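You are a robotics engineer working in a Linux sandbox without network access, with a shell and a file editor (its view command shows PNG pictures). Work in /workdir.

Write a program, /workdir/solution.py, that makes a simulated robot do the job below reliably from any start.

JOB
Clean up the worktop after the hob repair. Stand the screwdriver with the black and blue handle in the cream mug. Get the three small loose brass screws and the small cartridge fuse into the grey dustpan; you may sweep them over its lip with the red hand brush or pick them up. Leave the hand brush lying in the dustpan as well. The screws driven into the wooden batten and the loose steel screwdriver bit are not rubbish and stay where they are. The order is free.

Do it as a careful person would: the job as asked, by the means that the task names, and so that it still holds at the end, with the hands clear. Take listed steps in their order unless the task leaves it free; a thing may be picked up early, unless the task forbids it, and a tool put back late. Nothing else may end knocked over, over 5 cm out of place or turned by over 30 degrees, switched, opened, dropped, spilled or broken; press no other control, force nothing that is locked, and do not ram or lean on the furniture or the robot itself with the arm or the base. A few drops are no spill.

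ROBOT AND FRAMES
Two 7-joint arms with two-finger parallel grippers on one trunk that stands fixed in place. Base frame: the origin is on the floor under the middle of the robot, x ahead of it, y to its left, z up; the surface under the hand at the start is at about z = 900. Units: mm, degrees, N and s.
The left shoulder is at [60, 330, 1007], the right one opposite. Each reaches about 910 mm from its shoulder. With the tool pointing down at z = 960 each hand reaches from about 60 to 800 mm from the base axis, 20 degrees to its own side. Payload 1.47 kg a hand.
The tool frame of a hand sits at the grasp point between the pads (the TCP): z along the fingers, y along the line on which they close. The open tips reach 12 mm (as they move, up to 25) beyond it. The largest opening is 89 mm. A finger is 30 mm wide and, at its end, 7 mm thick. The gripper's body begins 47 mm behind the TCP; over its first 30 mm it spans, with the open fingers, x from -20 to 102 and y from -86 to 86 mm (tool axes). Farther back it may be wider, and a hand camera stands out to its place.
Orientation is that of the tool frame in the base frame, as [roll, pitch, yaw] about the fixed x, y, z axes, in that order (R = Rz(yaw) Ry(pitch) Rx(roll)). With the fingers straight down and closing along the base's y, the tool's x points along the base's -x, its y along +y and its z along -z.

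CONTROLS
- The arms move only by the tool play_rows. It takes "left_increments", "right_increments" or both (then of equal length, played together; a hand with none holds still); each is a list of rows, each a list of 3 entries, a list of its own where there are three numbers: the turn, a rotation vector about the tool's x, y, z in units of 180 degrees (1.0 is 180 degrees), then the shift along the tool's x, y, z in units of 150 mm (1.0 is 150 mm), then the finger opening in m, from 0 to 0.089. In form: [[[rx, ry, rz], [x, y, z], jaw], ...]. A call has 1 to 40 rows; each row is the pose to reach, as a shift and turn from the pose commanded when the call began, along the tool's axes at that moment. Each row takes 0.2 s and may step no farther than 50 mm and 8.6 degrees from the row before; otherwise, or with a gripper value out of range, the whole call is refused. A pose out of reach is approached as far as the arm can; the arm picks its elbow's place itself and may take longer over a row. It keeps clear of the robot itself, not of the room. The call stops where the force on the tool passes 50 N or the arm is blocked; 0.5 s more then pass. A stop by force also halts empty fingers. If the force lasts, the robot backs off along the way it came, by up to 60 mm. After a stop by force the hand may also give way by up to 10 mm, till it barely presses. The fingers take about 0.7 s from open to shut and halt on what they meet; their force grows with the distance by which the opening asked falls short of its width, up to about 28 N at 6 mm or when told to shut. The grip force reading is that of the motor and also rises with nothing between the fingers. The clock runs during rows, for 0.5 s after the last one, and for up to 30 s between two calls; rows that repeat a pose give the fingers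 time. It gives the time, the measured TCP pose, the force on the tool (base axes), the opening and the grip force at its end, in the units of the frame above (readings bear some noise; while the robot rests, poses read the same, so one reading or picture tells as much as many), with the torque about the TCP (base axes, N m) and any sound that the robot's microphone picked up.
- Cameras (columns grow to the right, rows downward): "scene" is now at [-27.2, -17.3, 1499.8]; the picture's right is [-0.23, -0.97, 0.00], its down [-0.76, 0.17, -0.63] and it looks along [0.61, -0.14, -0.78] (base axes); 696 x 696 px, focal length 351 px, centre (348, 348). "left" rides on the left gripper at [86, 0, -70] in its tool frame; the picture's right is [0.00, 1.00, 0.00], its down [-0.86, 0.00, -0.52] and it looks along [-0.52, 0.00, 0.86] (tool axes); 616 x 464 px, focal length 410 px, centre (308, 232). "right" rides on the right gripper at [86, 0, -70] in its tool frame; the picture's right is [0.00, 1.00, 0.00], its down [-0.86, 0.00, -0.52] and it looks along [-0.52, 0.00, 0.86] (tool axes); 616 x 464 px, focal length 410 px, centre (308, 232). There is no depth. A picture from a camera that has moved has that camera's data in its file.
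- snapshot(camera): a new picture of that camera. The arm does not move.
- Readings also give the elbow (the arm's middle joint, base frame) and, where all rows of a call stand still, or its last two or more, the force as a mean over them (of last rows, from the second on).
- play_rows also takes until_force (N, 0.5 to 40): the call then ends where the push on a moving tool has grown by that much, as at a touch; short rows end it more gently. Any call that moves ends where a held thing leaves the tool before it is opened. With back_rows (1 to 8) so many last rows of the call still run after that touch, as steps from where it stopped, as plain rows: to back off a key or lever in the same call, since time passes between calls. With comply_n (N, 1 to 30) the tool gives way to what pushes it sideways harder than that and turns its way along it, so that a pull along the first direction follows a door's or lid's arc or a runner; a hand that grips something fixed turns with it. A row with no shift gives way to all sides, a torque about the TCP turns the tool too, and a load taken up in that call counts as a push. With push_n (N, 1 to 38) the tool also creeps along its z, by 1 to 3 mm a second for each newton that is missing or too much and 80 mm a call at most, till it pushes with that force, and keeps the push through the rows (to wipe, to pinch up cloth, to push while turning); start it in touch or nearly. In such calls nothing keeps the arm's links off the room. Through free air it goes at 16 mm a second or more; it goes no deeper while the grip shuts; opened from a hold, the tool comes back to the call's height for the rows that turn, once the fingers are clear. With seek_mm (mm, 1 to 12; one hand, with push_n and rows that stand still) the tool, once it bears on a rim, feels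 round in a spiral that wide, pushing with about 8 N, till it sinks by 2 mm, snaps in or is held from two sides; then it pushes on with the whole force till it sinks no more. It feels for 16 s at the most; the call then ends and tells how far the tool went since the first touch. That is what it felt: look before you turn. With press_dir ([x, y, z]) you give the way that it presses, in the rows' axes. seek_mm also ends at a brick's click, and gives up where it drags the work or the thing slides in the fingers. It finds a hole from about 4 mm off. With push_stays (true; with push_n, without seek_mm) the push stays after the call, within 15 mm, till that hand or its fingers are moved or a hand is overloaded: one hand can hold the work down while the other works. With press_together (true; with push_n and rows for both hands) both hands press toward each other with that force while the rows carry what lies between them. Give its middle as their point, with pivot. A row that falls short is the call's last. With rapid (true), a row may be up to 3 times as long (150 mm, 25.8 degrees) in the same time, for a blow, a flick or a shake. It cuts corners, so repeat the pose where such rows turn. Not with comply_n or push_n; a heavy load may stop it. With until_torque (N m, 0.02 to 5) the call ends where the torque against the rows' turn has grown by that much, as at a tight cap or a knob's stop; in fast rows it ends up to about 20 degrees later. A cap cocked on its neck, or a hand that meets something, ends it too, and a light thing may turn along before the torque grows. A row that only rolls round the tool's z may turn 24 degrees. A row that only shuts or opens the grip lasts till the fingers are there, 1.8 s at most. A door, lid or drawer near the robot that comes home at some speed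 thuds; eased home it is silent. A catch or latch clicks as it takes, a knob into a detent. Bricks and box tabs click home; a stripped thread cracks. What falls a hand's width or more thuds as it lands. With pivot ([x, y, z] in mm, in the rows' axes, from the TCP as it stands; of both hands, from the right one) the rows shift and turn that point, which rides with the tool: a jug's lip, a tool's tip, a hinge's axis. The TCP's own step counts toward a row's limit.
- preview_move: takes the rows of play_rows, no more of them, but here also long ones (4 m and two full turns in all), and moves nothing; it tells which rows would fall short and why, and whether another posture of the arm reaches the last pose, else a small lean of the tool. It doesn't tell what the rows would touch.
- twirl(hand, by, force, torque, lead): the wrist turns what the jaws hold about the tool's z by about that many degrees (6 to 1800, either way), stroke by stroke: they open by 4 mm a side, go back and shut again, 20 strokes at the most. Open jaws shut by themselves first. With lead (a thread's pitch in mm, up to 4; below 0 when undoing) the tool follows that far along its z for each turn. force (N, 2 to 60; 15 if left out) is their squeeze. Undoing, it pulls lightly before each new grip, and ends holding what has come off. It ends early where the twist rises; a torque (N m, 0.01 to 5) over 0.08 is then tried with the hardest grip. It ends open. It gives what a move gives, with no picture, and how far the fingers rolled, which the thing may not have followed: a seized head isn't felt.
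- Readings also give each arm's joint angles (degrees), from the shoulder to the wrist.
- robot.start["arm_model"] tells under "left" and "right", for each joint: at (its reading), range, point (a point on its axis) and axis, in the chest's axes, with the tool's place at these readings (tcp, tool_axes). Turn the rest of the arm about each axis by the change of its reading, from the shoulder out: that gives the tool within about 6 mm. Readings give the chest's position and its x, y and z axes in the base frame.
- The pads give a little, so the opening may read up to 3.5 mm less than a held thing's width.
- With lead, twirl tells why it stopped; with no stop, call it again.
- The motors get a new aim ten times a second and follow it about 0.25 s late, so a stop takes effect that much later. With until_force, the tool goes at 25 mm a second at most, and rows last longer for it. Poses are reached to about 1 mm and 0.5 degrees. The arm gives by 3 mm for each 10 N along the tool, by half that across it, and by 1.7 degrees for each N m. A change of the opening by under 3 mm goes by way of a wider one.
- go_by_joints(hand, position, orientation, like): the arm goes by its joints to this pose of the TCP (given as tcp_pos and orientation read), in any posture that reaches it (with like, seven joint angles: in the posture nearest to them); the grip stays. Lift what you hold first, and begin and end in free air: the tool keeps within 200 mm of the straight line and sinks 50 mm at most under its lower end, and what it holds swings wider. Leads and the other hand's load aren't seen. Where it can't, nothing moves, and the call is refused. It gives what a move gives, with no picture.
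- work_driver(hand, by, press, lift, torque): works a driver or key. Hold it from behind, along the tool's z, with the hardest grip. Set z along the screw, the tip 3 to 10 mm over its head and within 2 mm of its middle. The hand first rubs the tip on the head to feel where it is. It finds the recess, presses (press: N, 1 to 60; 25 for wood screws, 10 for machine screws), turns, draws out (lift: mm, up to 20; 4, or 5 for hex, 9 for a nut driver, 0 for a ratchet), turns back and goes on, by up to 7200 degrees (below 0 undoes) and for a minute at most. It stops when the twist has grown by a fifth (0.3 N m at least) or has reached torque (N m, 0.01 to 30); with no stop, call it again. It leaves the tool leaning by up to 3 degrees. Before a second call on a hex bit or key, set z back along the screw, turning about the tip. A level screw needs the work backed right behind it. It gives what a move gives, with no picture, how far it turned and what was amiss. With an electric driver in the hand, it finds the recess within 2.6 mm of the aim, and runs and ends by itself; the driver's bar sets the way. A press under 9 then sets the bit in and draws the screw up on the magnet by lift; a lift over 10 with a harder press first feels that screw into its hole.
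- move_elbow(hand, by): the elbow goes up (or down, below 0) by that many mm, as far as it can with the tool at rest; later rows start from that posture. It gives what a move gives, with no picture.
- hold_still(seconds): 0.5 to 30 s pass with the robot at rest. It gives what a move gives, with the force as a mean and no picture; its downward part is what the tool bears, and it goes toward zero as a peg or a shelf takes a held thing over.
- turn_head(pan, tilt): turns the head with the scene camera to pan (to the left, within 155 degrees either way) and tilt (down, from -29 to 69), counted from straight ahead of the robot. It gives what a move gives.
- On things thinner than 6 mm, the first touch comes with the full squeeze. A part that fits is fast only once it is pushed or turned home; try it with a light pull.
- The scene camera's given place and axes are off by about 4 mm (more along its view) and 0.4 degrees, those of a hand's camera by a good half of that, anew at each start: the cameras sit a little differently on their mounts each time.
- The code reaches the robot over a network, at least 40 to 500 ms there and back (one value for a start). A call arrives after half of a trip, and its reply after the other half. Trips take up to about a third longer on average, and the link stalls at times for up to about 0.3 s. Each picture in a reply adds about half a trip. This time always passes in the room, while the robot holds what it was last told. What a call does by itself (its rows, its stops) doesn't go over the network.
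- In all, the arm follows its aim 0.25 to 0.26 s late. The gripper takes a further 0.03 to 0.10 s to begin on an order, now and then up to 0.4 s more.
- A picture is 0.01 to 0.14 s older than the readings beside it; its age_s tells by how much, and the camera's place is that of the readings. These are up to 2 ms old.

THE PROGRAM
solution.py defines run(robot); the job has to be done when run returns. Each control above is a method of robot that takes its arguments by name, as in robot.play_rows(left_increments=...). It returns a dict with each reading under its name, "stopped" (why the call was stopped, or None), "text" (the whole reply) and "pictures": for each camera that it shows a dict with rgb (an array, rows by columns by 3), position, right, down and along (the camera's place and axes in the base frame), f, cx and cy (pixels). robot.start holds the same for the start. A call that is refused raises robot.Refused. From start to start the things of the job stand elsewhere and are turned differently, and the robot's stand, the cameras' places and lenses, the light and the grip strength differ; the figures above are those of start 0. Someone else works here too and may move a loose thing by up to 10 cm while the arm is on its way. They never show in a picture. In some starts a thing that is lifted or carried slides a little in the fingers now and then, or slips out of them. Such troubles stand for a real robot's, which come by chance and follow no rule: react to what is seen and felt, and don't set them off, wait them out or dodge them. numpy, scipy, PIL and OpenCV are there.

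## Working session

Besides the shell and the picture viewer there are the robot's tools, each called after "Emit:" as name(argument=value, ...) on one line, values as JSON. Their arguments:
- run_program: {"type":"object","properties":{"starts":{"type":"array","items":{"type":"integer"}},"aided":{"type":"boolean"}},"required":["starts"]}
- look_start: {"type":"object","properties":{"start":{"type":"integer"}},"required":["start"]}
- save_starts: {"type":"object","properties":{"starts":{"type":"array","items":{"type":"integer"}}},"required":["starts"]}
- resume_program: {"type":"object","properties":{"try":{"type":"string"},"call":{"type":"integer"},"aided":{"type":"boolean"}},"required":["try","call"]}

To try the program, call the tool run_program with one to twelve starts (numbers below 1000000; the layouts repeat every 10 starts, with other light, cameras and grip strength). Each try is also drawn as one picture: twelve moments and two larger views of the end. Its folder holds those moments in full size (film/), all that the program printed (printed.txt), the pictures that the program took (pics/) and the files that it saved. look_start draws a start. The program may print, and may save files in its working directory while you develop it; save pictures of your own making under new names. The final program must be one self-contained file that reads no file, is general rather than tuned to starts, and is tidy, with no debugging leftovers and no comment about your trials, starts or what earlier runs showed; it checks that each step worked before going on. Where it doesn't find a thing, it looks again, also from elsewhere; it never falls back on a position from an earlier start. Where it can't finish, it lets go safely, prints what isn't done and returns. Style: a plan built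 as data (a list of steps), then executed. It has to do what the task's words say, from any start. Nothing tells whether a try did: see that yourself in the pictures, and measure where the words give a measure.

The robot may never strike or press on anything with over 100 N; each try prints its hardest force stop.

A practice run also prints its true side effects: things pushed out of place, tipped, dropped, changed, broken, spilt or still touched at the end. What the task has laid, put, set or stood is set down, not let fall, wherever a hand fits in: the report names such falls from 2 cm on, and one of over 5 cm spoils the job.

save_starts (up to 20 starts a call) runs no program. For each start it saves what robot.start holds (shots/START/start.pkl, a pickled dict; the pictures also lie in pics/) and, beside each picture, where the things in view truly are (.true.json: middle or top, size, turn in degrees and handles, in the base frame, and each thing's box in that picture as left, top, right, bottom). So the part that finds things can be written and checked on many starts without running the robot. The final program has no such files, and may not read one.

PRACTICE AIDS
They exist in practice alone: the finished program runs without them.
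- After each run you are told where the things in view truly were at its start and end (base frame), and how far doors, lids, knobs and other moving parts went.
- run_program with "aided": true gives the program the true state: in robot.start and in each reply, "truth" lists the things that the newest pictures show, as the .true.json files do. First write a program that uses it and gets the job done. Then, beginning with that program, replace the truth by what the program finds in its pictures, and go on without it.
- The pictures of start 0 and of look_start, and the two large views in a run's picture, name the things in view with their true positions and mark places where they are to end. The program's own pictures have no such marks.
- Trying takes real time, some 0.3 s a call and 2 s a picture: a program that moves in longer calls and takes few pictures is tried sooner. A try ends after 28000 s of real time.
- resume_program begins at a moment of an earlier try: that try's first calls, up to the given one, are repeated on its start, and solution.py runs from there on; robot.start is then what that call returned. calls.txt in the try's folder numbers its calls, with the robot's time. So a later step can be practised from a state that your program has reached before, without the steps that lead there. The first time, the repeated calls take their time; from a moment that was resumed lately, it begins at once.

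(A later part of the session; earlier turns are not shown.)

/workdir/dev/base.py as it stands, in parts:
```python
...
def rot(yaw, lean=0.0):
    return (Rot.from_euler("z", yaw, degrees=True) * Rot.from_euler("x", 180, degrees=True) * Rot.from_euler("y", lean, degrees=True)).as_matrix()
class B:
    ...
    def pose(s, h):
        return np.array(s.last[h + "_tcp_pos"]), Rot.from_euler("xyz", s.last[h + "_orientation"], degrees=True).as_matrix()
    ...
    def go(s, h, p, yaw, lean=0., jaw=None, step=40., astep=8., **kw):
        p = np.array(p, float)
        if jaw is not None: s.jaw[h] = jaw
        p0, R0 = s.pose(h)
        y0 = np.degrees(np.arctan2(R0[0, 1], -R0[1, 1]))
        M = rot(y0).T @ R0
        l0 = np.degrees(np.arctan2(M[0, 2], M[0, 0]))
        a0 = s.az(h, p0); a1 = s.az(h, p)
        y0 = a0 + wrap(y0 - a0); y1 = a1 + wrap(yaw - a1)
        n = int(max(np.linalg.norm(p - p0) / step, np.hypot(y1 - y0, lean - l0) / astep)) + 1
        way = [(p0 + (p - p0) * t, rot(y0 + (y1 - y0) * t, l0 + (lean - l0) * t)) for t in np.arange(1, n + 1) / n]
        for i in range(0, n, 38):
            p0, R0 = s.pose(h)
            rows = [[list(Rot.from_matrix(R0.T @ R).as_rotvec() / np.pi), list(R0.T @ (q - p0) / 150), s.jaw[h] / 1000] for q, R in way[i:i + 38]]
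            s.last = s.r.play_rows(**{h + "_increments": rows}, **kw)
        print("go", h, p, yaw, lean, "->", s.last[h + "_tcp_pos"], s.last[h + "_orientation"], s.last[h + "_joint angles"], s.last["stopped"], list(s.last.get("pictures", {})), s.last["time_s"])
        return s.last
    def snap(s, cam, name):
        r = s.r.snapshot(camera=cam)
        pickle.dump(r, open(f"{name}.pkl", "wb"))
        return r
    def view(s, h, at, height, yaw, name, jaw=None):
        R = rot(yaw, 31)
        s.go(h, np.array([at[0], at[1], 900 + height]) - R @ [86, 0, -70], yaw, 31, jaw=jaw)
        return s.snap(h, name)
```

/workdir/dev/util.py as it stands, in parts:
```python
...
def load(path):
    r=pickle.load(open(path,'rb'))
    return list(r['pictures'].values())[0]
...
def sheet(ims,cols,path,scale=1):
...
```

View /workdir/dev/v.png

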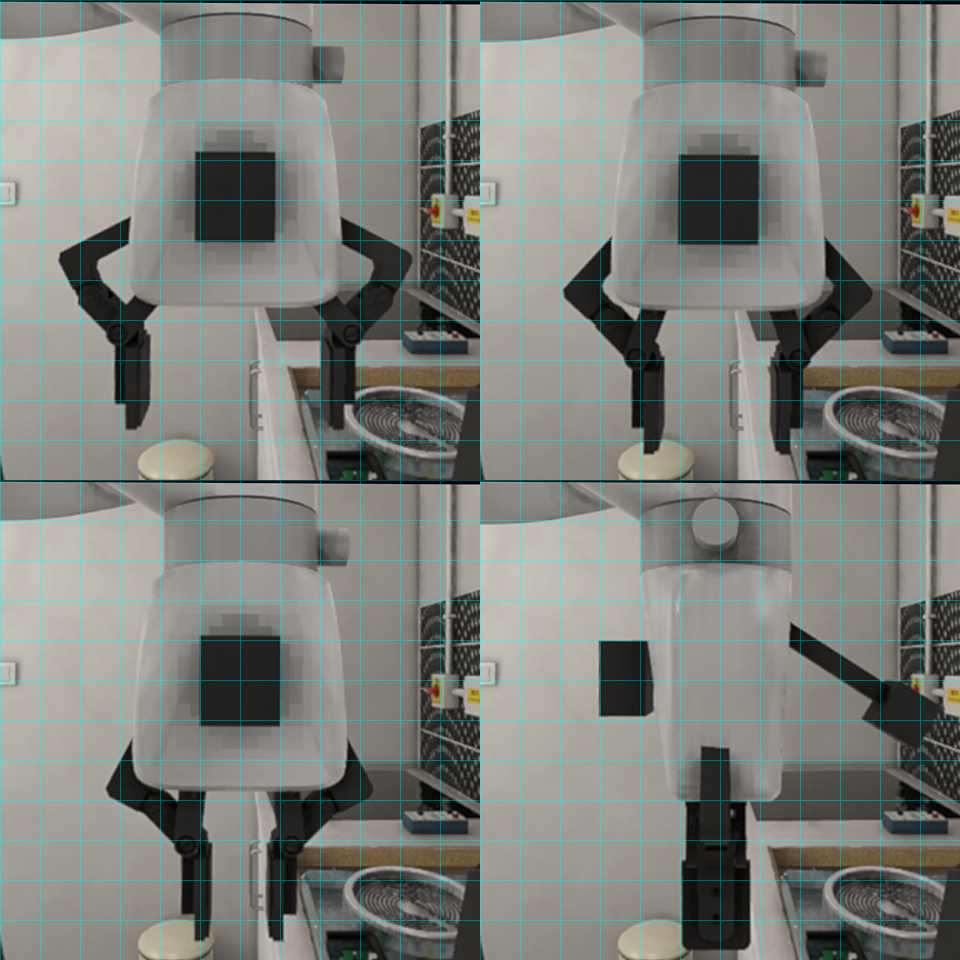

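View /workdir/dev/v2.png

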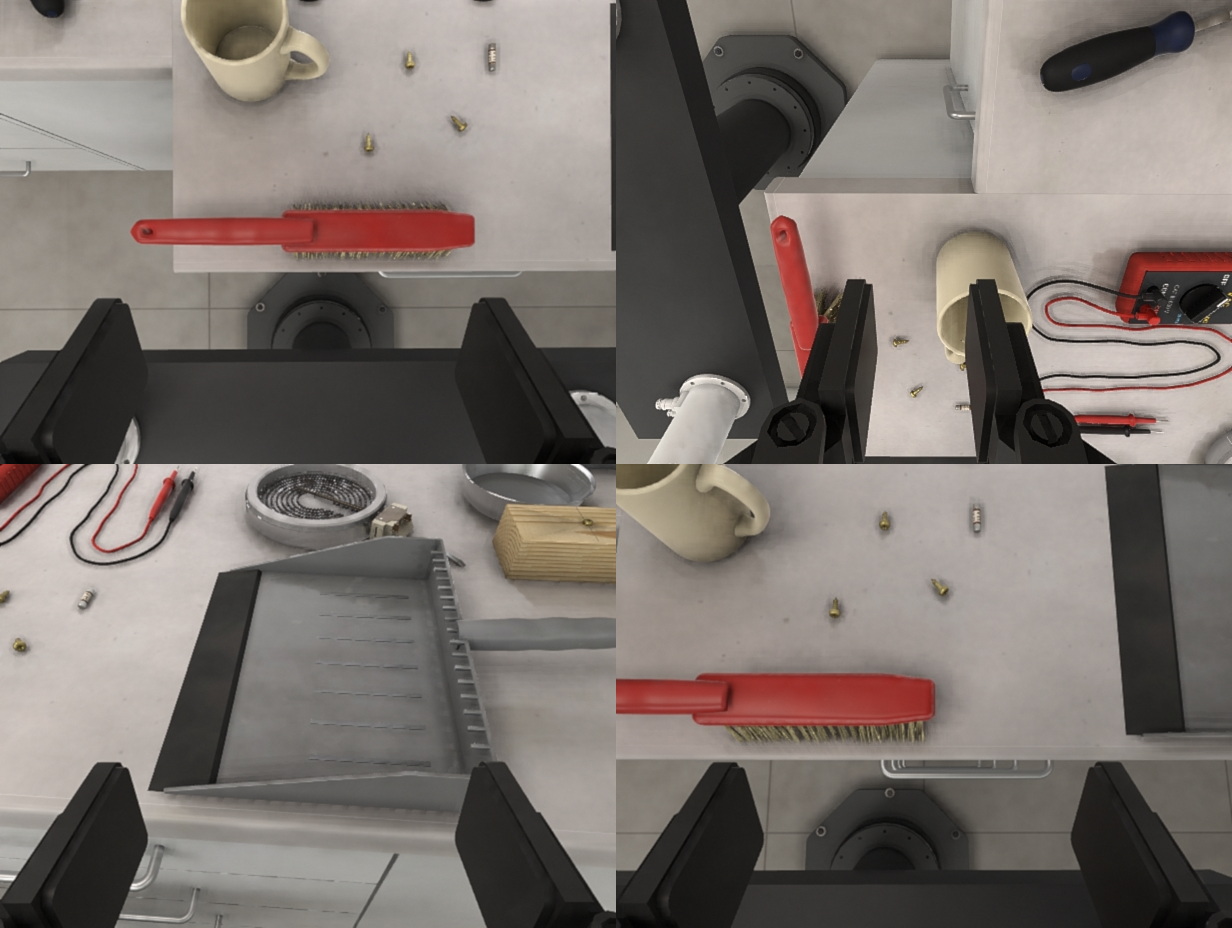

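```bash
cd /workdir && cat dev/base.py > solution.py; cat >> solution.py <<'E'
def tr(r, name):
    return [t for t in r["truth"] if t["name"] == name and "centre" in t]
def info(b, h, tag):
    r = b.last
    print("  ", tag, "w", r[h + "_gripper_width"], "gf", r[h + "_gripper_force"], "F", r[h + "_ft_force"], "T", r[h+"_wrist_torque"], r["stopped"], [l for l in r["text"].split("\n") if "sound" in l or "heard" in l])
def grip(b, h, w):
    b.jaw[h] = w
    b.last = b.r.play_rows(**{h + "_increments": [[[0,0,0],[0,0,0], w/1000]]})
    info(b, h, f"grip {w}")
def run(robot):
    b = B(robot)
    print(robot.preview_move(right_increments=[[[0,0,0],[0,0,.5],.05],[[0,0,0],[-5,0,.5],.05]]))
    b.go("left", [380, 400, 1250], 0)
    b.go("right", [400, -200, 1250], 0)
    h = "right"
    for k, (p, yaw, dest) in enumerate([((507, -140), 0, (500, -430)), ((505, -60), 0, (500, -390)), ((444, -106), 130, (470, -430)), ((425, -20), 90, (470, -390))]):
        b.go(h, [*p, 1030], yaw, jaw=26)
        b.snap(h, f"hover{k}")
        b.go(h, [*p, 935], yaw)
        b.snap(h, f"low{k}")
        b.go(h, [*p, 918], yaw, step=1.5, until_force=3); info(b, h, "touch")
        if k == 0: print(b.last["text"])
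        grip(b, h, 0)
        b.go(h, [*p, 942], yaw); info(b, h, "lift")
        r = b.snap(h, f"held{k}")
        print([(t["name"], t["centre"], t["yaw"], t["tilt"]) for t in tr(r, "case screw") + tr(r, "13 amp fuse")])
        b.go(h, [*dest, 942], yaw); info(b, h, "carry")
        b.go(h, [*dest, 918], yaw, step=1.5, until_force=3); info(b, h, "touch")
        grip(b, h, 22)
        b.go(h, [*dest, 1030], yaw)
        r = b.snap(h, f"put{k}")
        print([(t["name"], t["centre"], t["yaw"], t["tilt"]) for t in tr(r, "case screw") + tr(r, "13 amp fuse")])
    b.go(h, [340, 0, 1060], 90, jaw=62)
    b.snap(h, "brushhover")
    b.go(h, [340, 0, 965], 90)
    b.snap(h, "brushlow")
    grip(b, h, 0)
    b.go(h, [340, 0, 985], 90); info(b, h, "lift")
    r = b.snap(h, "brushheld"); print(tr(r, "hand brush"))
    b.go(h, [400, -180, 985], 0)
    b.go(h, [410, -380, 985], 0); info(b, h, "carry")
    b.go(h, [410, -380, 955], 0, step=1.5, until_force=3); info(b, h, "touch")
    grip(b, h, 62)
    b.go(h, [410, -380, 1100], 0)
    r = b.view(h, [440, -380], 380, 0, "brushpan", jaw=89); print(tr(r, "hand brush"))
    h = "left"
    ax = np.array([np.cos(np.radians(18)), np.sin(np.radians(18)), 0])
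    g = np.array([622, 303, 915]) - 40 * ax
    L = 20
    R = rot(18, L)
    tcp = g - 12 * R[:, 2]; tcp[2] = 900 + 2 + 22 * np.cos(np.radians(L)) + 15 * np.sin(np.radians(L))
    b.go(h, tcp - 100 * R[:, 2], 18, L, jaw=54)
    b.snap(h, "drvhover")
    b.go(h, tcp - 15 * R[:, 2], 18, L)
    b.go(h, tcp, 18, L, step=2, until_force=4); info(b, h, "down")
    b.snap(h, "drvlow")
    grip(b, h, 0)
    p0, R0 = b.pose(h)
    tip = R0.T @ (np.array([716.5, 335, 912]) - p0)
    print("tip in tool", tip)
    b.go(h, tcp + [0, 0, 60], 18, L); info(b, h, "lift")
    r = b.snap(h, "drvheld"); print(tr(r, "bit screwdriver"))
    mug = np.array([503, 93, 907.])
    b.go(h, [560, 200, 1130], 50, -10)
    R = rot(90, L - 90 + 8)
    b.go(h, mug + [0, 0, 105] - R @ tip, 90, L - 90 + 8); info(b, h, "above")
    r = b.snap(h, "drvabove"); print(tr(r, "bit screwdriver"))
    b.snap("scene", "drvabove_scene")
    b.go(h, mug + [0, 0, 15] - R @ tip, 90, L - 90 + 8, step=15); info(b, h, "in")
    b.go(h, mug + [0, 0, -10] - R @ tip, 90, L - 90 + 8, step=1.5, until_force=2); info(b, h, "touch")
    p0, R0 = b.pose(h)
    t = p0 + R0 @ tip
    print("tip", t)
    R = rot(90, L - 90 + 14)
    b.go(h, t + [0, 0, .5] - R @ tip, 90, L - 90 + 14, step=1.5, until_force=2); info(b, h, "lean")
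    r = b.snap(h, "drvin"); print(tr(r, "bit screwdriver"))
    grip(b, h, 54)
    r = b.snap(h, "drvrel"); print(tr(r, "bit screwdriver"))
    p0, R0 = b.pose(h)
    b.go(h, p0 - 90 * R0[:, 2], 90, L - 90 + 14)
    r = b.snap(h, "drvback"); print(tr(r, "bit screwdriver"))
    b.go(h, [450, 300, 1250], 0)
    r = b.view(h, [500, 100], 420, 0, "drvtop", jaw=89); print(tr(r, "bit screwdriver"), tr(r, "cross bit"))
    b.go(h, [450, 400, 1250], 0)
    r = b.snap("scene", "end"); print(tr(r, "bit screwdriver"))
E
```

```text
(no output)
```

Emit:
run_program(starts=[0], aided=true)

```text
start 0: the program ran to its end; ended at 123 s after 94 calls; force stops 0; side effects: none; picture: runs/004_start0/film.png
truly, at the start (base frame, mm): bit screwdriver middle [622.0, 303.0, 914.0], turned 108.0 degrees; mug top [503.0, 93.0, 907.0], turned -109.0 degrees; case screw middle [444.0, -106.0, 904.0], turned -50.0 degrees; dustpan middle [440.0, -428.0, 932.0], turned 90.0 degrees; case screw middle [505.0, -60.0, 904.0], turned -90.0 degrees; case screw middle [425.0, -20.0, 904.0], turned -90.0 degrees; 13 amp fuse middle [507.0, -140.0, 903.0], turned -90.0 degrees; hand brush middle [340.0, 41.0, 939.0], turned -90.0 degrees; mug middle [497.0, 76.0, 947.0], turned -109.0 degrees; black lead plug middle [673.0, 82.0, 943.0], turned -90.0 degrees; red lead plug middle [673.0, 58.0, 943.0], turned -90.0 degrees; black test lead middle [657.0, -48.0, 905.0]
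truly, at the end (base frame, mm): bit screwdriver middle [510.0, 62.0, 997.0], turned 158.0 degrees; mug top [515.0, 84.0, 907.0], turned -84.0 degrees; case screw middle [476.0, -428.0, 907.0], turned -50.0 degrees; dustpan middle [441.0, -426.0, 932.0], turned 90.0 degrees; case screw middle [509.0, -388.0, 907.0], turned -86.0 degrees; case screw middle [471.0, -391.0, 907.0], turned -90.0 degrees; 13 amp fuse middle [501.0, -426.0, 906.0], turned -90.0 degrees; hand brush middle [464.0, -240.0, 917.0], turned -180.0 degrees; flat bit middle [597.0, -503.0, 903.0], turned -50.0 degrees; scorched heating element middle [681.0, -365.0, 914.0], turned -120.0 degrees; left batten screw middle [605.0, -620.0, 932.0], turned -90.0 degrees; impact driver middle [790.0, 284.0, 1039.0], turned -67.0 degrees; small heating element middle [705.0, 465.0, 934.0], turned 80.0 degrees; black test probe middle [717.0, -184.0, 907.0], turned -90.0 degrees
truly, parts that move: top tool drawer slides from 0 (shut) to 420 (open) mm: 0 at the start, 0 to 0 on the way, 0 at the end; second tool drawer slides from 0 (shut) to 420 (open) mm: 0 at the start, 0 to 0 on the way, 0 at the end; meter dial turns from 0 (shut) to 165 (open) degrees: 0 at the start, 0 to 0 on the way, 0 at the end
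62 -> [506.3, 89.6, 1051.8] [179.7, 62.1, 89.7] [-5.3, -1.6, 10.8, 121.8, 67.9, 72.2, 64.5] stopped in row 11 (left hand): the force on the tool changed by as much as was asked; the commanded pose now lies on the row's line, as far along as the tool got [] 109.6
   touch w 31.8 gf 28.0 F [0.4, 0.4, 1.0] T [0.02, 0.0, -0.03] stopped in row 11 (left hand): the force on the tool changed by as much as was asked; the commanded pose now lies on the row's line, as far along as the tool got []
tip [505.10149261  92.50095908 907.9655882 ]
go left [ 506.65416513   74.3322704  1051.17395502] 90 -56 -> [506.2, 80.5, 1051.3] [-179.8, 58.6, 90.1] [-4.2, -2.0, 12.0, 120.8, 65.0, 69.6, 68.1] stopped in row 7 (left hand): the force on the tool changed by as much as was asked; the commanded pose now lies on the row's line, as far along as the tool got [] 111.6
   lean w 31.8 gf 27.9 F [0.2, 0.0, 0.2] T [-0.06, 0.0, -0.04] stopped in row 7 (left hand): the force on the tool changed by as much as was asked; the commanded pose now lies on the row's line, as far along as the tool got []
[{'name': 'bit screwdriver', 'centre': [506.0, 75.0, 1005.0], 'size': [33.0, 33.0, 166.0], 'yaw': 165.0, 'tilt': 171, 'foot_top_z': [920.0, 1090.0]}]
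   grip 54 w 53.7 gf 0.1 F [0.4, 0.9, 0.4] T [0.04, 0.02, 0.01] None []
[{'name': 'bit screwdriver', 'centre': [510.0, 62.0, 997.0], 'size': [33.0, 33.0, 166.0], 'yaw': 158.0, 'tilt': 154, 'foot_top_z': [913.0, 1080.0]}]
go left [ 506.6030872   157.71969565 1098.1902241 ] 90 -56 -> [506.0, 160.3, 1100.6] [-179.7, 56.0, 90.6] [-9.4, -5.3, 5.9, 115.3, 57.3, 81.7, 71.5] None [] 114.2
[{'name': 'bit screwdriver', 'centre': [510.0, 62.0, 997.0], 'size': [33.0, 33.0, 166.0], 'yaw': 158.0, 'tilt': 154, 'foot_top_z': [913.0, 1080.0]}]
go left [ 450.  300. 1250.] 0 0.0 -> [450.9, 300.2, 1247.4] [-179.7, -0.1, -0.3] [-5.8, -6.3, 9.1, 76.1, 0.7, 109.9, 3.3] None [] 117.8
go left [ 462.33627738  100.         1215.70501451] 0 31 -> [462.2, 98.5, 1217.0] [179.6, -31.0, 0.4] [0.7, -23.0, 28.1, 106.5, -4.3, 66.6, 30.6] None [] 119.6
[{'name': 'bit screwdriver', 'centre': [510.0, 62.0, 997.0], 'size': [33.0, 33.0, 166.0], 'yaw': 158.0, 'tilt': 154, 'foot_top_z': [913.0, 1080.0]}] []
go left [ 450.  400. 1250.] 0 0.0 -> [451.9, 400.5, 1250.8] [180.0, 0.0, -0.3] [-7.6, -4.4, -2.4, 73.5, -0.2, 110.9, -10.3] None [] 122.6
[{'name': 'bit screwdriver', 'centre': [510.0, 62.0, 997.0], 'size': [33.0, 33.0, 166.0], 'yaw': 158.0, 'tilt': 154, 'foot_top_z': [913.0, 1080.0]}]
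```

```bash
cd /workdir && python3 - <<'E'
import re
for l in open('runs/004_start0/printed.txt'):
    l=l.rstrip()
    if re.match(r'(left|right|chest|head|time)[_ ]',l): continue
    l=l.replace('the force on the tool changed by as much as was asked; the commanded pose now lies on the row\'s line, as far along as the tool got','TOUCH')
    if l.startswith('go'):
        if 'None' in l and not re.search(r'91[0-9]\.|92[0-9]\.|95[0-9]\.',l): continue
        l=l.split('->')[1]
    l=l.replace("'size': ",'').replace("'centre': ",'').replace("'name': ",'')
    print(l[:330])
    if 'tip [' in l: break
E
```

```text
{'stopped': None, 'text': 'right hand would fall short: row 2 (row 2: the arm is stretched; short by 474.0 mm and 0.0 degrees; no clear posture reaches the last pose from here)', 'right hand would fall short': 'row 2 (row 2: the arm is stretched; short by 474.0 mm and 0.0 degrees; no clear posture reaches the last pose from here
 [508.1, -139.1, 925.1] [-179.9, 0.0, -0.2] [40.5, 6.0, -18.0, 117.3, 2.3, 57.0, 21.6] stopped in row 9 (right hand): TOUCH [] 16.5
   touch w 25.6 gf 0.4 F [-0.2, -0.9, -0.1] T [0.02, -0.02, 0.01] stopped in row 9 (right hand): TOUCH []
stopped in row 9 (right hand): TOUCH
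   grip 0 w 5.7 gf 26.4 F [-0.3, -0.2, -0.2] T [-0.03, 0.0, 0.0] None []
   lift w 5.7 gf 26.6 F [-0.2, 0.0, 0.2] T [0.01, -0.02, 0.02] None []
[('case screw', [444.0, -106.0, 904.0], -50.0, 78), ('case screw', [505.0, -60.0, 904.0], -90.0, 78), ('case screw', [425.0, -20.0, 904.0], -90.0, 78), ('13 amp fuse', [506.0, -140.0, 921.0], -91.0, 91)]
   carry w 5.7 gf 26.7 F [-0.2, 0.9, 0.2] T [0.01, 0.0, 0.01] None []
 [500.5, -428.3, 929.3] [-179.9, 0.0, -0.2] [21.2, -1.2, -33.6, 124.6, -0.7, 56.5, -11.9] stopped in row 10 (right hand): TOUCH [] 24.0
   touch w 5.7 gf 27.2 F [0.4, 0.4, 1.2] T [-0.02, 0.02, 0.0] stopped in row 10 (right hand): TOUCH []
   grip 22 w 22.0 gf 0.0 F [-0.1, 1.0, -0.1] T [-0.02, -0.02, 0.02] None []
[('case screw', [444.0, -106.0, 904.0], -50.0, 78), ('case screw', [505.0, -60.0, 904.0], -90.0, 78), ('case screw', [425.0, -20.0, 904.0], -90.0, 78), ('13 amp fuse', [500.0, -428.0, 906.0], -90.0, 90)]
 [505.9, -61.2, 925.2] [-180.0, 0.1, 0.2] [36.6, 12.0, -5.9, 109.2, 1.4, 59.0, 29.9] stopped in row 10 (right hand): TOUCH [] 33.4
   touch w 25.8 gf 0.2 F [0.4, -0.6, 0.6] T [0.04, 0.01, -0.01] stopped in row 10 (right hand): TOUCH []
   grip 0 w 9.9 gf 28.2 F [-0.6, 0.6, 0.0] T [0.01, 0.0, 0.01] None []
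   lift w 9.9 gf 27.4 F [-0.8, -0.3, 0.1] T [0.01, 0.0, 0.02] None []
[('case screw', [444.0, -106.0, 904.0], -50.0, 78), ('case screw', [503.0, -59.0, 920.0], -87.0, 77), ('case screw', [425.0, -20.0, 904.0], -90.0, 78), ('13 amp fuse', [500.0, -428.0, 906.0], -90.0, 90)]
   carry w 9.9 gf 27.9 F [0.0, 0.3, 0.3] T [-0.02, -0.01, -0.03] None []
 [501.3, -390.8, 928.5] [-179.9, 0.0, -0.2] [15.3, -2.3, -22.9, 125.9, -1.0, 56.3, -6.8] stopped in row 11 (right hand): TOUCH [] 40.4
   touch w 9.9 gf 27.5 F [-0.2, -0.4, 0.4] T [0.0, 0.0, 0.01] stopped in row 11 (right hand): TOUCH []
   grip 22 w 21.9 gf 0.1 F [-0.2, -0.1, 0.5] T [0.01, -0.03, 0.0] None []
[('case screw', [444.0, -106.0, 904.0], -50.0, 78), ('case screw', [501.0, -388.0, 907.0], -87.0, 79), ('case screw', [425.0, -20.0, 904.0], -90.0, 78), ('13 amp fuse', [500.0, -427.0, 906.0], -90.0, 90)]
 [443.2, -105.4, 925.2] [-180.0, -0.3, 130.0] [37.6, -2.1, -7.3, 126.5, 0.0, 55.6, -99.7] stopped in row 8 (right hand): TOUCH [] 50.3
   touch w 26.4 gf 0.2 F [-1.0, -0.1, 0.5] T [-0.04, -0.03, -0.02] stopped in row 8 (right hand): TOUCH []
   grip 0 w 18.0 gf 28.0 F [-0.1, -1.0, 0.8] T [-0.01, 0.01, 0.02] None []
   lift w 18.0 gf 27.8 F [0.1, 0.3, 0.4] T [-0.01, 0.01, 0.0] None []
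[('case screw', [444.0, -106.0, 920.0], -50.0, 80), ('case screw', [501.0, -388.0, 907.0], -87.0, 79), ('case screw', [425.0, -20.0, 904.0], -90.0, 78), ('13 amp fuse', [500.0, -427.0, 906.0], -90.0, 90)]
   carry w 18.0 gf 27.9 F [-0.6, -0.3, -0.3] T [-0.05, 0.02, -0.01] None []
 [470.2, -429.8, 934.3] [179.8, 0.2, 129.9] [18.1, -8.2, -30.8, 130.3, -5.0, 56.6, -139.6] stopped in row 10 (right hand): TOUCH [] 57.1
   touch w 18.0 gf 28.0 F [1.2, -0.4, 1.7] T [0.0, -0.04, -0.01] stopped in row 10 (right hand): TOUCH []
   grip 22 w 21.8 gf 0.5 F [-0.5, 0.3, 0.5] T [0.02, -0.04, 0.0] None []
[('case screw', [475.0, -428.0, 907.0], -50.0, 79), ('case screw', [502.0, -388.0, 907.0], -87.0, 79), ('case screw', [425.0, -20.0, 904.0], -90.0, 78), ('13 amp fuse', [501.0, -426.0, 906.0], -90.0, 90)]
 [424.5, -18.9, 925.2] [179.8, -0.1, 90.0] [32.7, 4.2, 8.0, 119.2, -0.7, 56.4, -49.0] stopped in row 9 (right hand): TOUCH [] 65.9
   touch w 26.0 gf 0.0 F [0.2, 0.0, 0.6] T [0.0, 0.0, -0.01] stopped in row 9 (right hand): TOUCH []
   grip 0 w 17.9 gf 27.8 F [0.4, 0.3, 0.7] T [0.03, 0.0, 0.0] None []
   lift w 17.9 gf 28.0 F [0.5, 0.3, 1.1] T [0.03, 0.0, -0.02] None []
[('case screw', [475.0, -428.0, 907.0], -50.0, 79), ('case screw', [502.0, -388.0, 907.0], -87.0, 79), ('case screw', [425.0, -23.0, 921.0], -90.0, 78), ('13 amp fuse', [501.0, -426.0, 906.0], -90.0, 90)]
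   carry w 17.9 gf 27.8 F [0.2, 0.2, -0.4] T [0.01, 0.0, -0.01] None []
 [470.1, -389.9, 929.2] [179.9, 0.2, 90.1] [10.3, -8.4, -17.9, 132.3, -3.4, 55.7, -95.6] stopped in row 12 (right hand): TOUCH [] 73.3
   touch w 17.9 gf 28.0 F [-0.1, -0.1, 0.5] T [0.0, 0.06, -0.03] stopped in row 12 (right hand): TOUCH []
   grip 22 w 22.1 gf 0.0 F [0.1, 0.2, -0.2] T [0.01, 0.01, 0.0] None []
[('case screw', [476.0, -428.0, 907.0], -50.0, 79), ('case screw', [509.0, -388.0, 907.0], -86.0, 79), ('case screw', [471.0, -391.0, 907.0], -90.0, 78), ('13 amp fuse', [501.0, -426.0, 906.0], -90.0, 90)]
   grip 0 w 35.9 gf 27.7 F [-0.4, -0.4, 0.7] T [-0.03, 0.01, 0.03] None []
   lift w 35.9 gf 27.6 F [0.4, -0.5, -1.5] T [0.0, -0.02, 0.01] None []
[{'hand brush', [340.0, 38.0, 957.0], [284.0, 36.0, 78.0], 'yaw': -90.0, 'tilt': 0, 'foot_top_z': [918.0, 996.0], 'handles': [[340.0, 123.0, 981.0]]}]
   carry w 35.9 gf 27.5 F [-0.3, 0.2, -0.6] T [0.06, 0.13, -0.05] None []
 [411.5, -379.6, 983.0] [179.8, 0.1, 0.0] [-1.4, -23.0, -5.8, 136.7, -2.7, 66.3, -5.6] stopped in row 5 (right hand): TOUCH [] 88.5
   touch w 35.9 gf 28.5 F [-0.4, 0.7, -0.2] T [0.07, 0.19, -0.02] stopped in row 5 (right hand): TOUCH []
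   grip 62 w 62.4 gf 0.1 F [0.2, -0.2, 0.3] T [-0.02, 0.01, -0.04] None []
[{'hand brush', [464.0, -240.0, 917.0], [284.0, 36.0, 78.0], 'yaw': -180.0, 'tilt': 83, 'foot_top_z': [894.0, 940.0], 'handles': [[548.0, -264.0, 920.0]]}]
 [580.2, 290.0, 927.6] [180.0, -20.1, 18.0] [-2.9, 1.6, 9.3, 128.2, -15.9, 32.7, 36.5] None [] 98.2
   down w 54.0 gf 0.1 F [-1.0, 0.6, -0.4] T [0.01, -0.03, -0.01] None []
   grip 0 w 31.8 gf 27.5 F [-0.6, -0.2, 1.4] T [0.07, -0.13, 0.02] None []
tip in tool [128.47039978  -1.55267252  64.73898043]
   lift w 31.8 gf 27.6 F [0.6, 0.7, -2.3] T [-0.07, 0.04, -0.04] None []
[{'bit screwdriver', [623.0, 304.0, 974.0], [33.0, 33.0, 166.0], 'yaw': 107.0, 'tilt': 92, 'foot_top_z': [950.0, 998.0]}]
   above w 31.8 gf 27.7 F [-0.4, -0.4, -0.6] T [-0.02, -0.02, -0.04] None []
[{'bit screwdriver', [503.0, 83.0, 1112.0], [33.0, 33.0, 166.0], 'yaw': 165.0, 'tilt': 174, 'foot_top_z': [1028.0, 1197.0]}]
   in w 31.8 gf 28.1 F [0.8, 0.1, -1.3] T [0.03, 0.0, 0.02] None []
 [506.3, 89.6, 1051.8] [179.7, 62.1, 89.7] [-5.3, -1.6, 10.8, 121.8, 67.9, 72.2, 64.5] stopped in row 11 (left hand): TOUCH [] 109.6
   touch w 31.8 gf 28.0 F [0.4, 0.4, 1.0] T [0.02, 0.0, -0.03] stopped in row 11 (left hand): TOUCH []
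tip [505.10149261  92.50095908 907.9655882 ]
```

View /workdir/runs/004_start0/film.png

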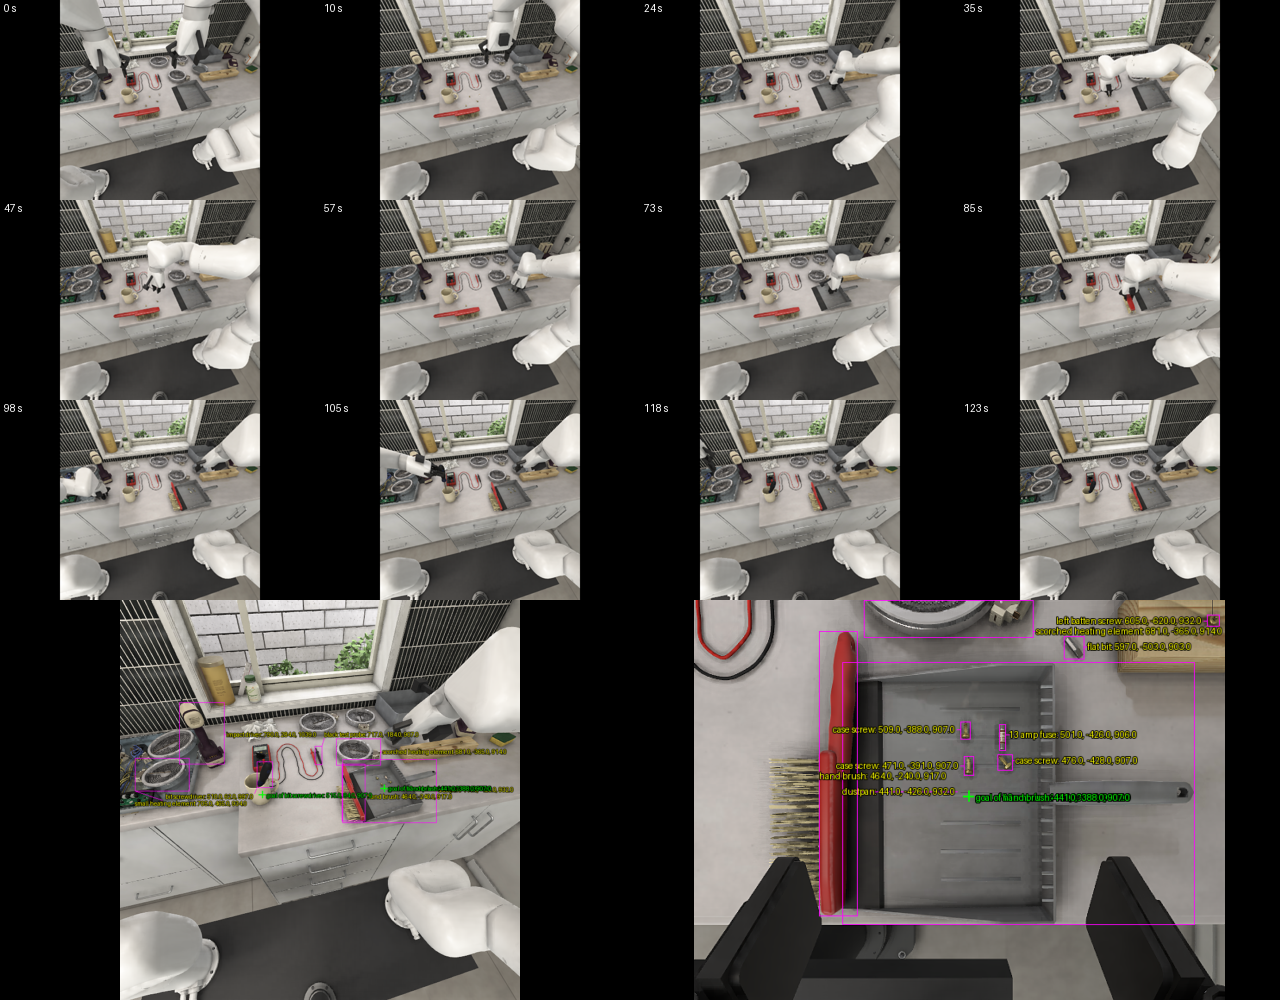

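```bash
cd /workdir && python3 - <<'E'
import sys; sys.path.insert(0,'dev')
from util import *
d='runs/004_start0/'
for n in ['held3','put3','brushhover','brushheld','brushpan','drvhover','drvabove','drvin','drvrel','end']:
    r=pickle.load(open(d+n+'.pkl','rb'))
    print(n,[(t.get('top',t.get('centre')),t['yaw']) for t in r['truth'] if t['name']=='mug'])
sheet([load(d+n+'.pkl')['rgb'] for n in ['hover0','low1','held0','held1','put3','brushhover','brushheld','drvhover','drvheld','drvabove','drvback','drvtop']],3,'dev/v.png',.75)
E
```

```text
held3 [([497.0, 76.0, 947.0], -109.0)]
put3 []
brushhover [([497.0, 76.0, 947.0], -109.0)]
brushheld [([497.0, 76.0, 947.0], -109.0)]
brushpan []
drvhover [([515.0, 84.0, 907.0], -84.0), ([517.0, 66.0, 947.0], -84.0)]
drvabove [([517.0, 66.0, 947.0], -84.0)]
drvin [([517.0, 66.0, 947.0], -84.0)]
drvrel [([517.0, 67.0, 947.0], -84.0)]
end [([515.0, 84.0, 907.0], -84.0)]
```

View /workdir/dev/v.png

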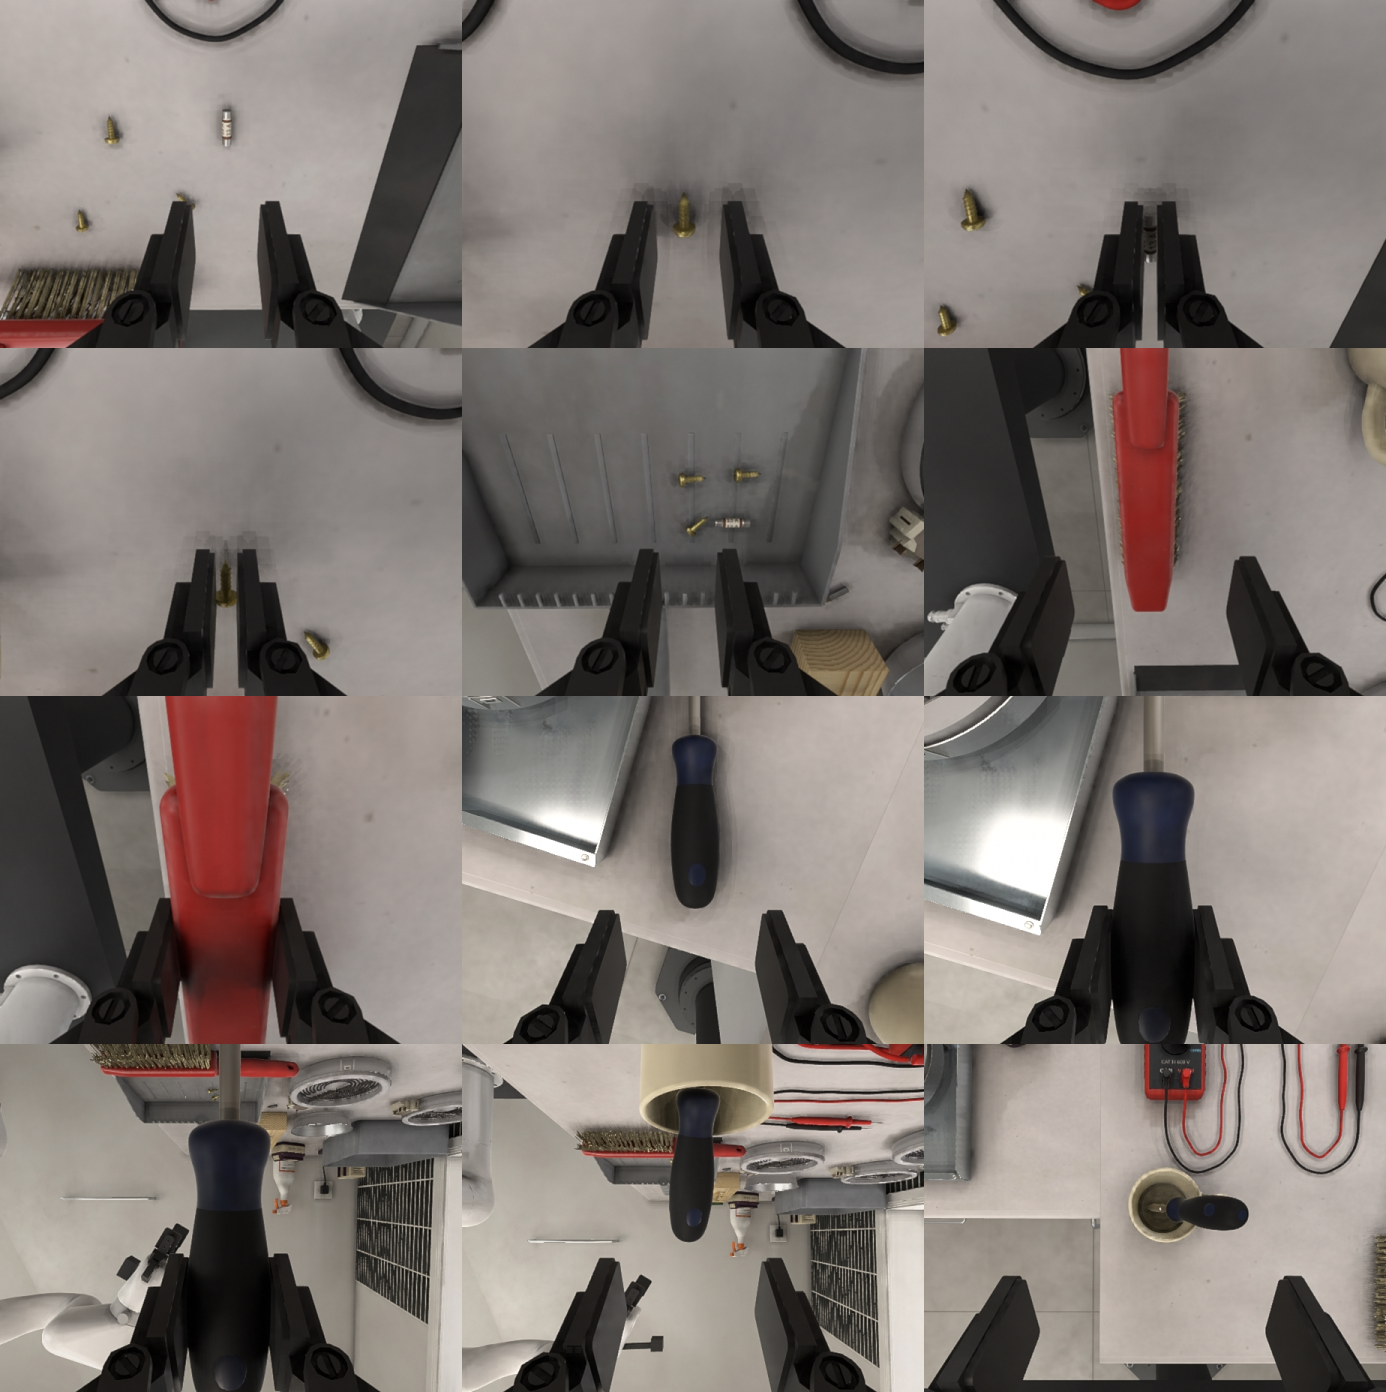

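```bash
cd /workdir && cat dev/base.py > solution.py; cat >> solution.py <<'E'
def run(robot):
    b = B(robot)
    b.view("left", [500, 330], 430, 0, "s_left")
    drv = [t for t in robot.start["truth"] if t["name"] == "bit screwdriver"][0]["centre"]
    b.view("left", [drv[0] - 20, drv[1]], 300, 0, "c_drv")
    b.go("left", [350, 480, 1250], 0)
    b.view("right", [480, -30], 430, 0, "s_mid")
    f = [t for t in robot.start["truth"] if t["name"] == "13 amp fuse"][0]["centre"]
    b.view("right", [f[0] - 40, f[1] + 60], 300, 0, "c_small")
    b.go("right", [f[0], f[1], 1040], 30, jaw=26)
    b.snap("right", "h_fuse")
    b.snap("scene", "scene")
    b.view("right", [480, -420], 430, 0, "s_right", jaw=89)
    b.go("right", [f[0] + 90, f[1] - 363, 1040], 30, jaw=26)
    b.snap("right", "h_bit")
E
sed -i 's/^        print("go"/        0 and print("go"/' solution.py
```

```text
(no output)
```

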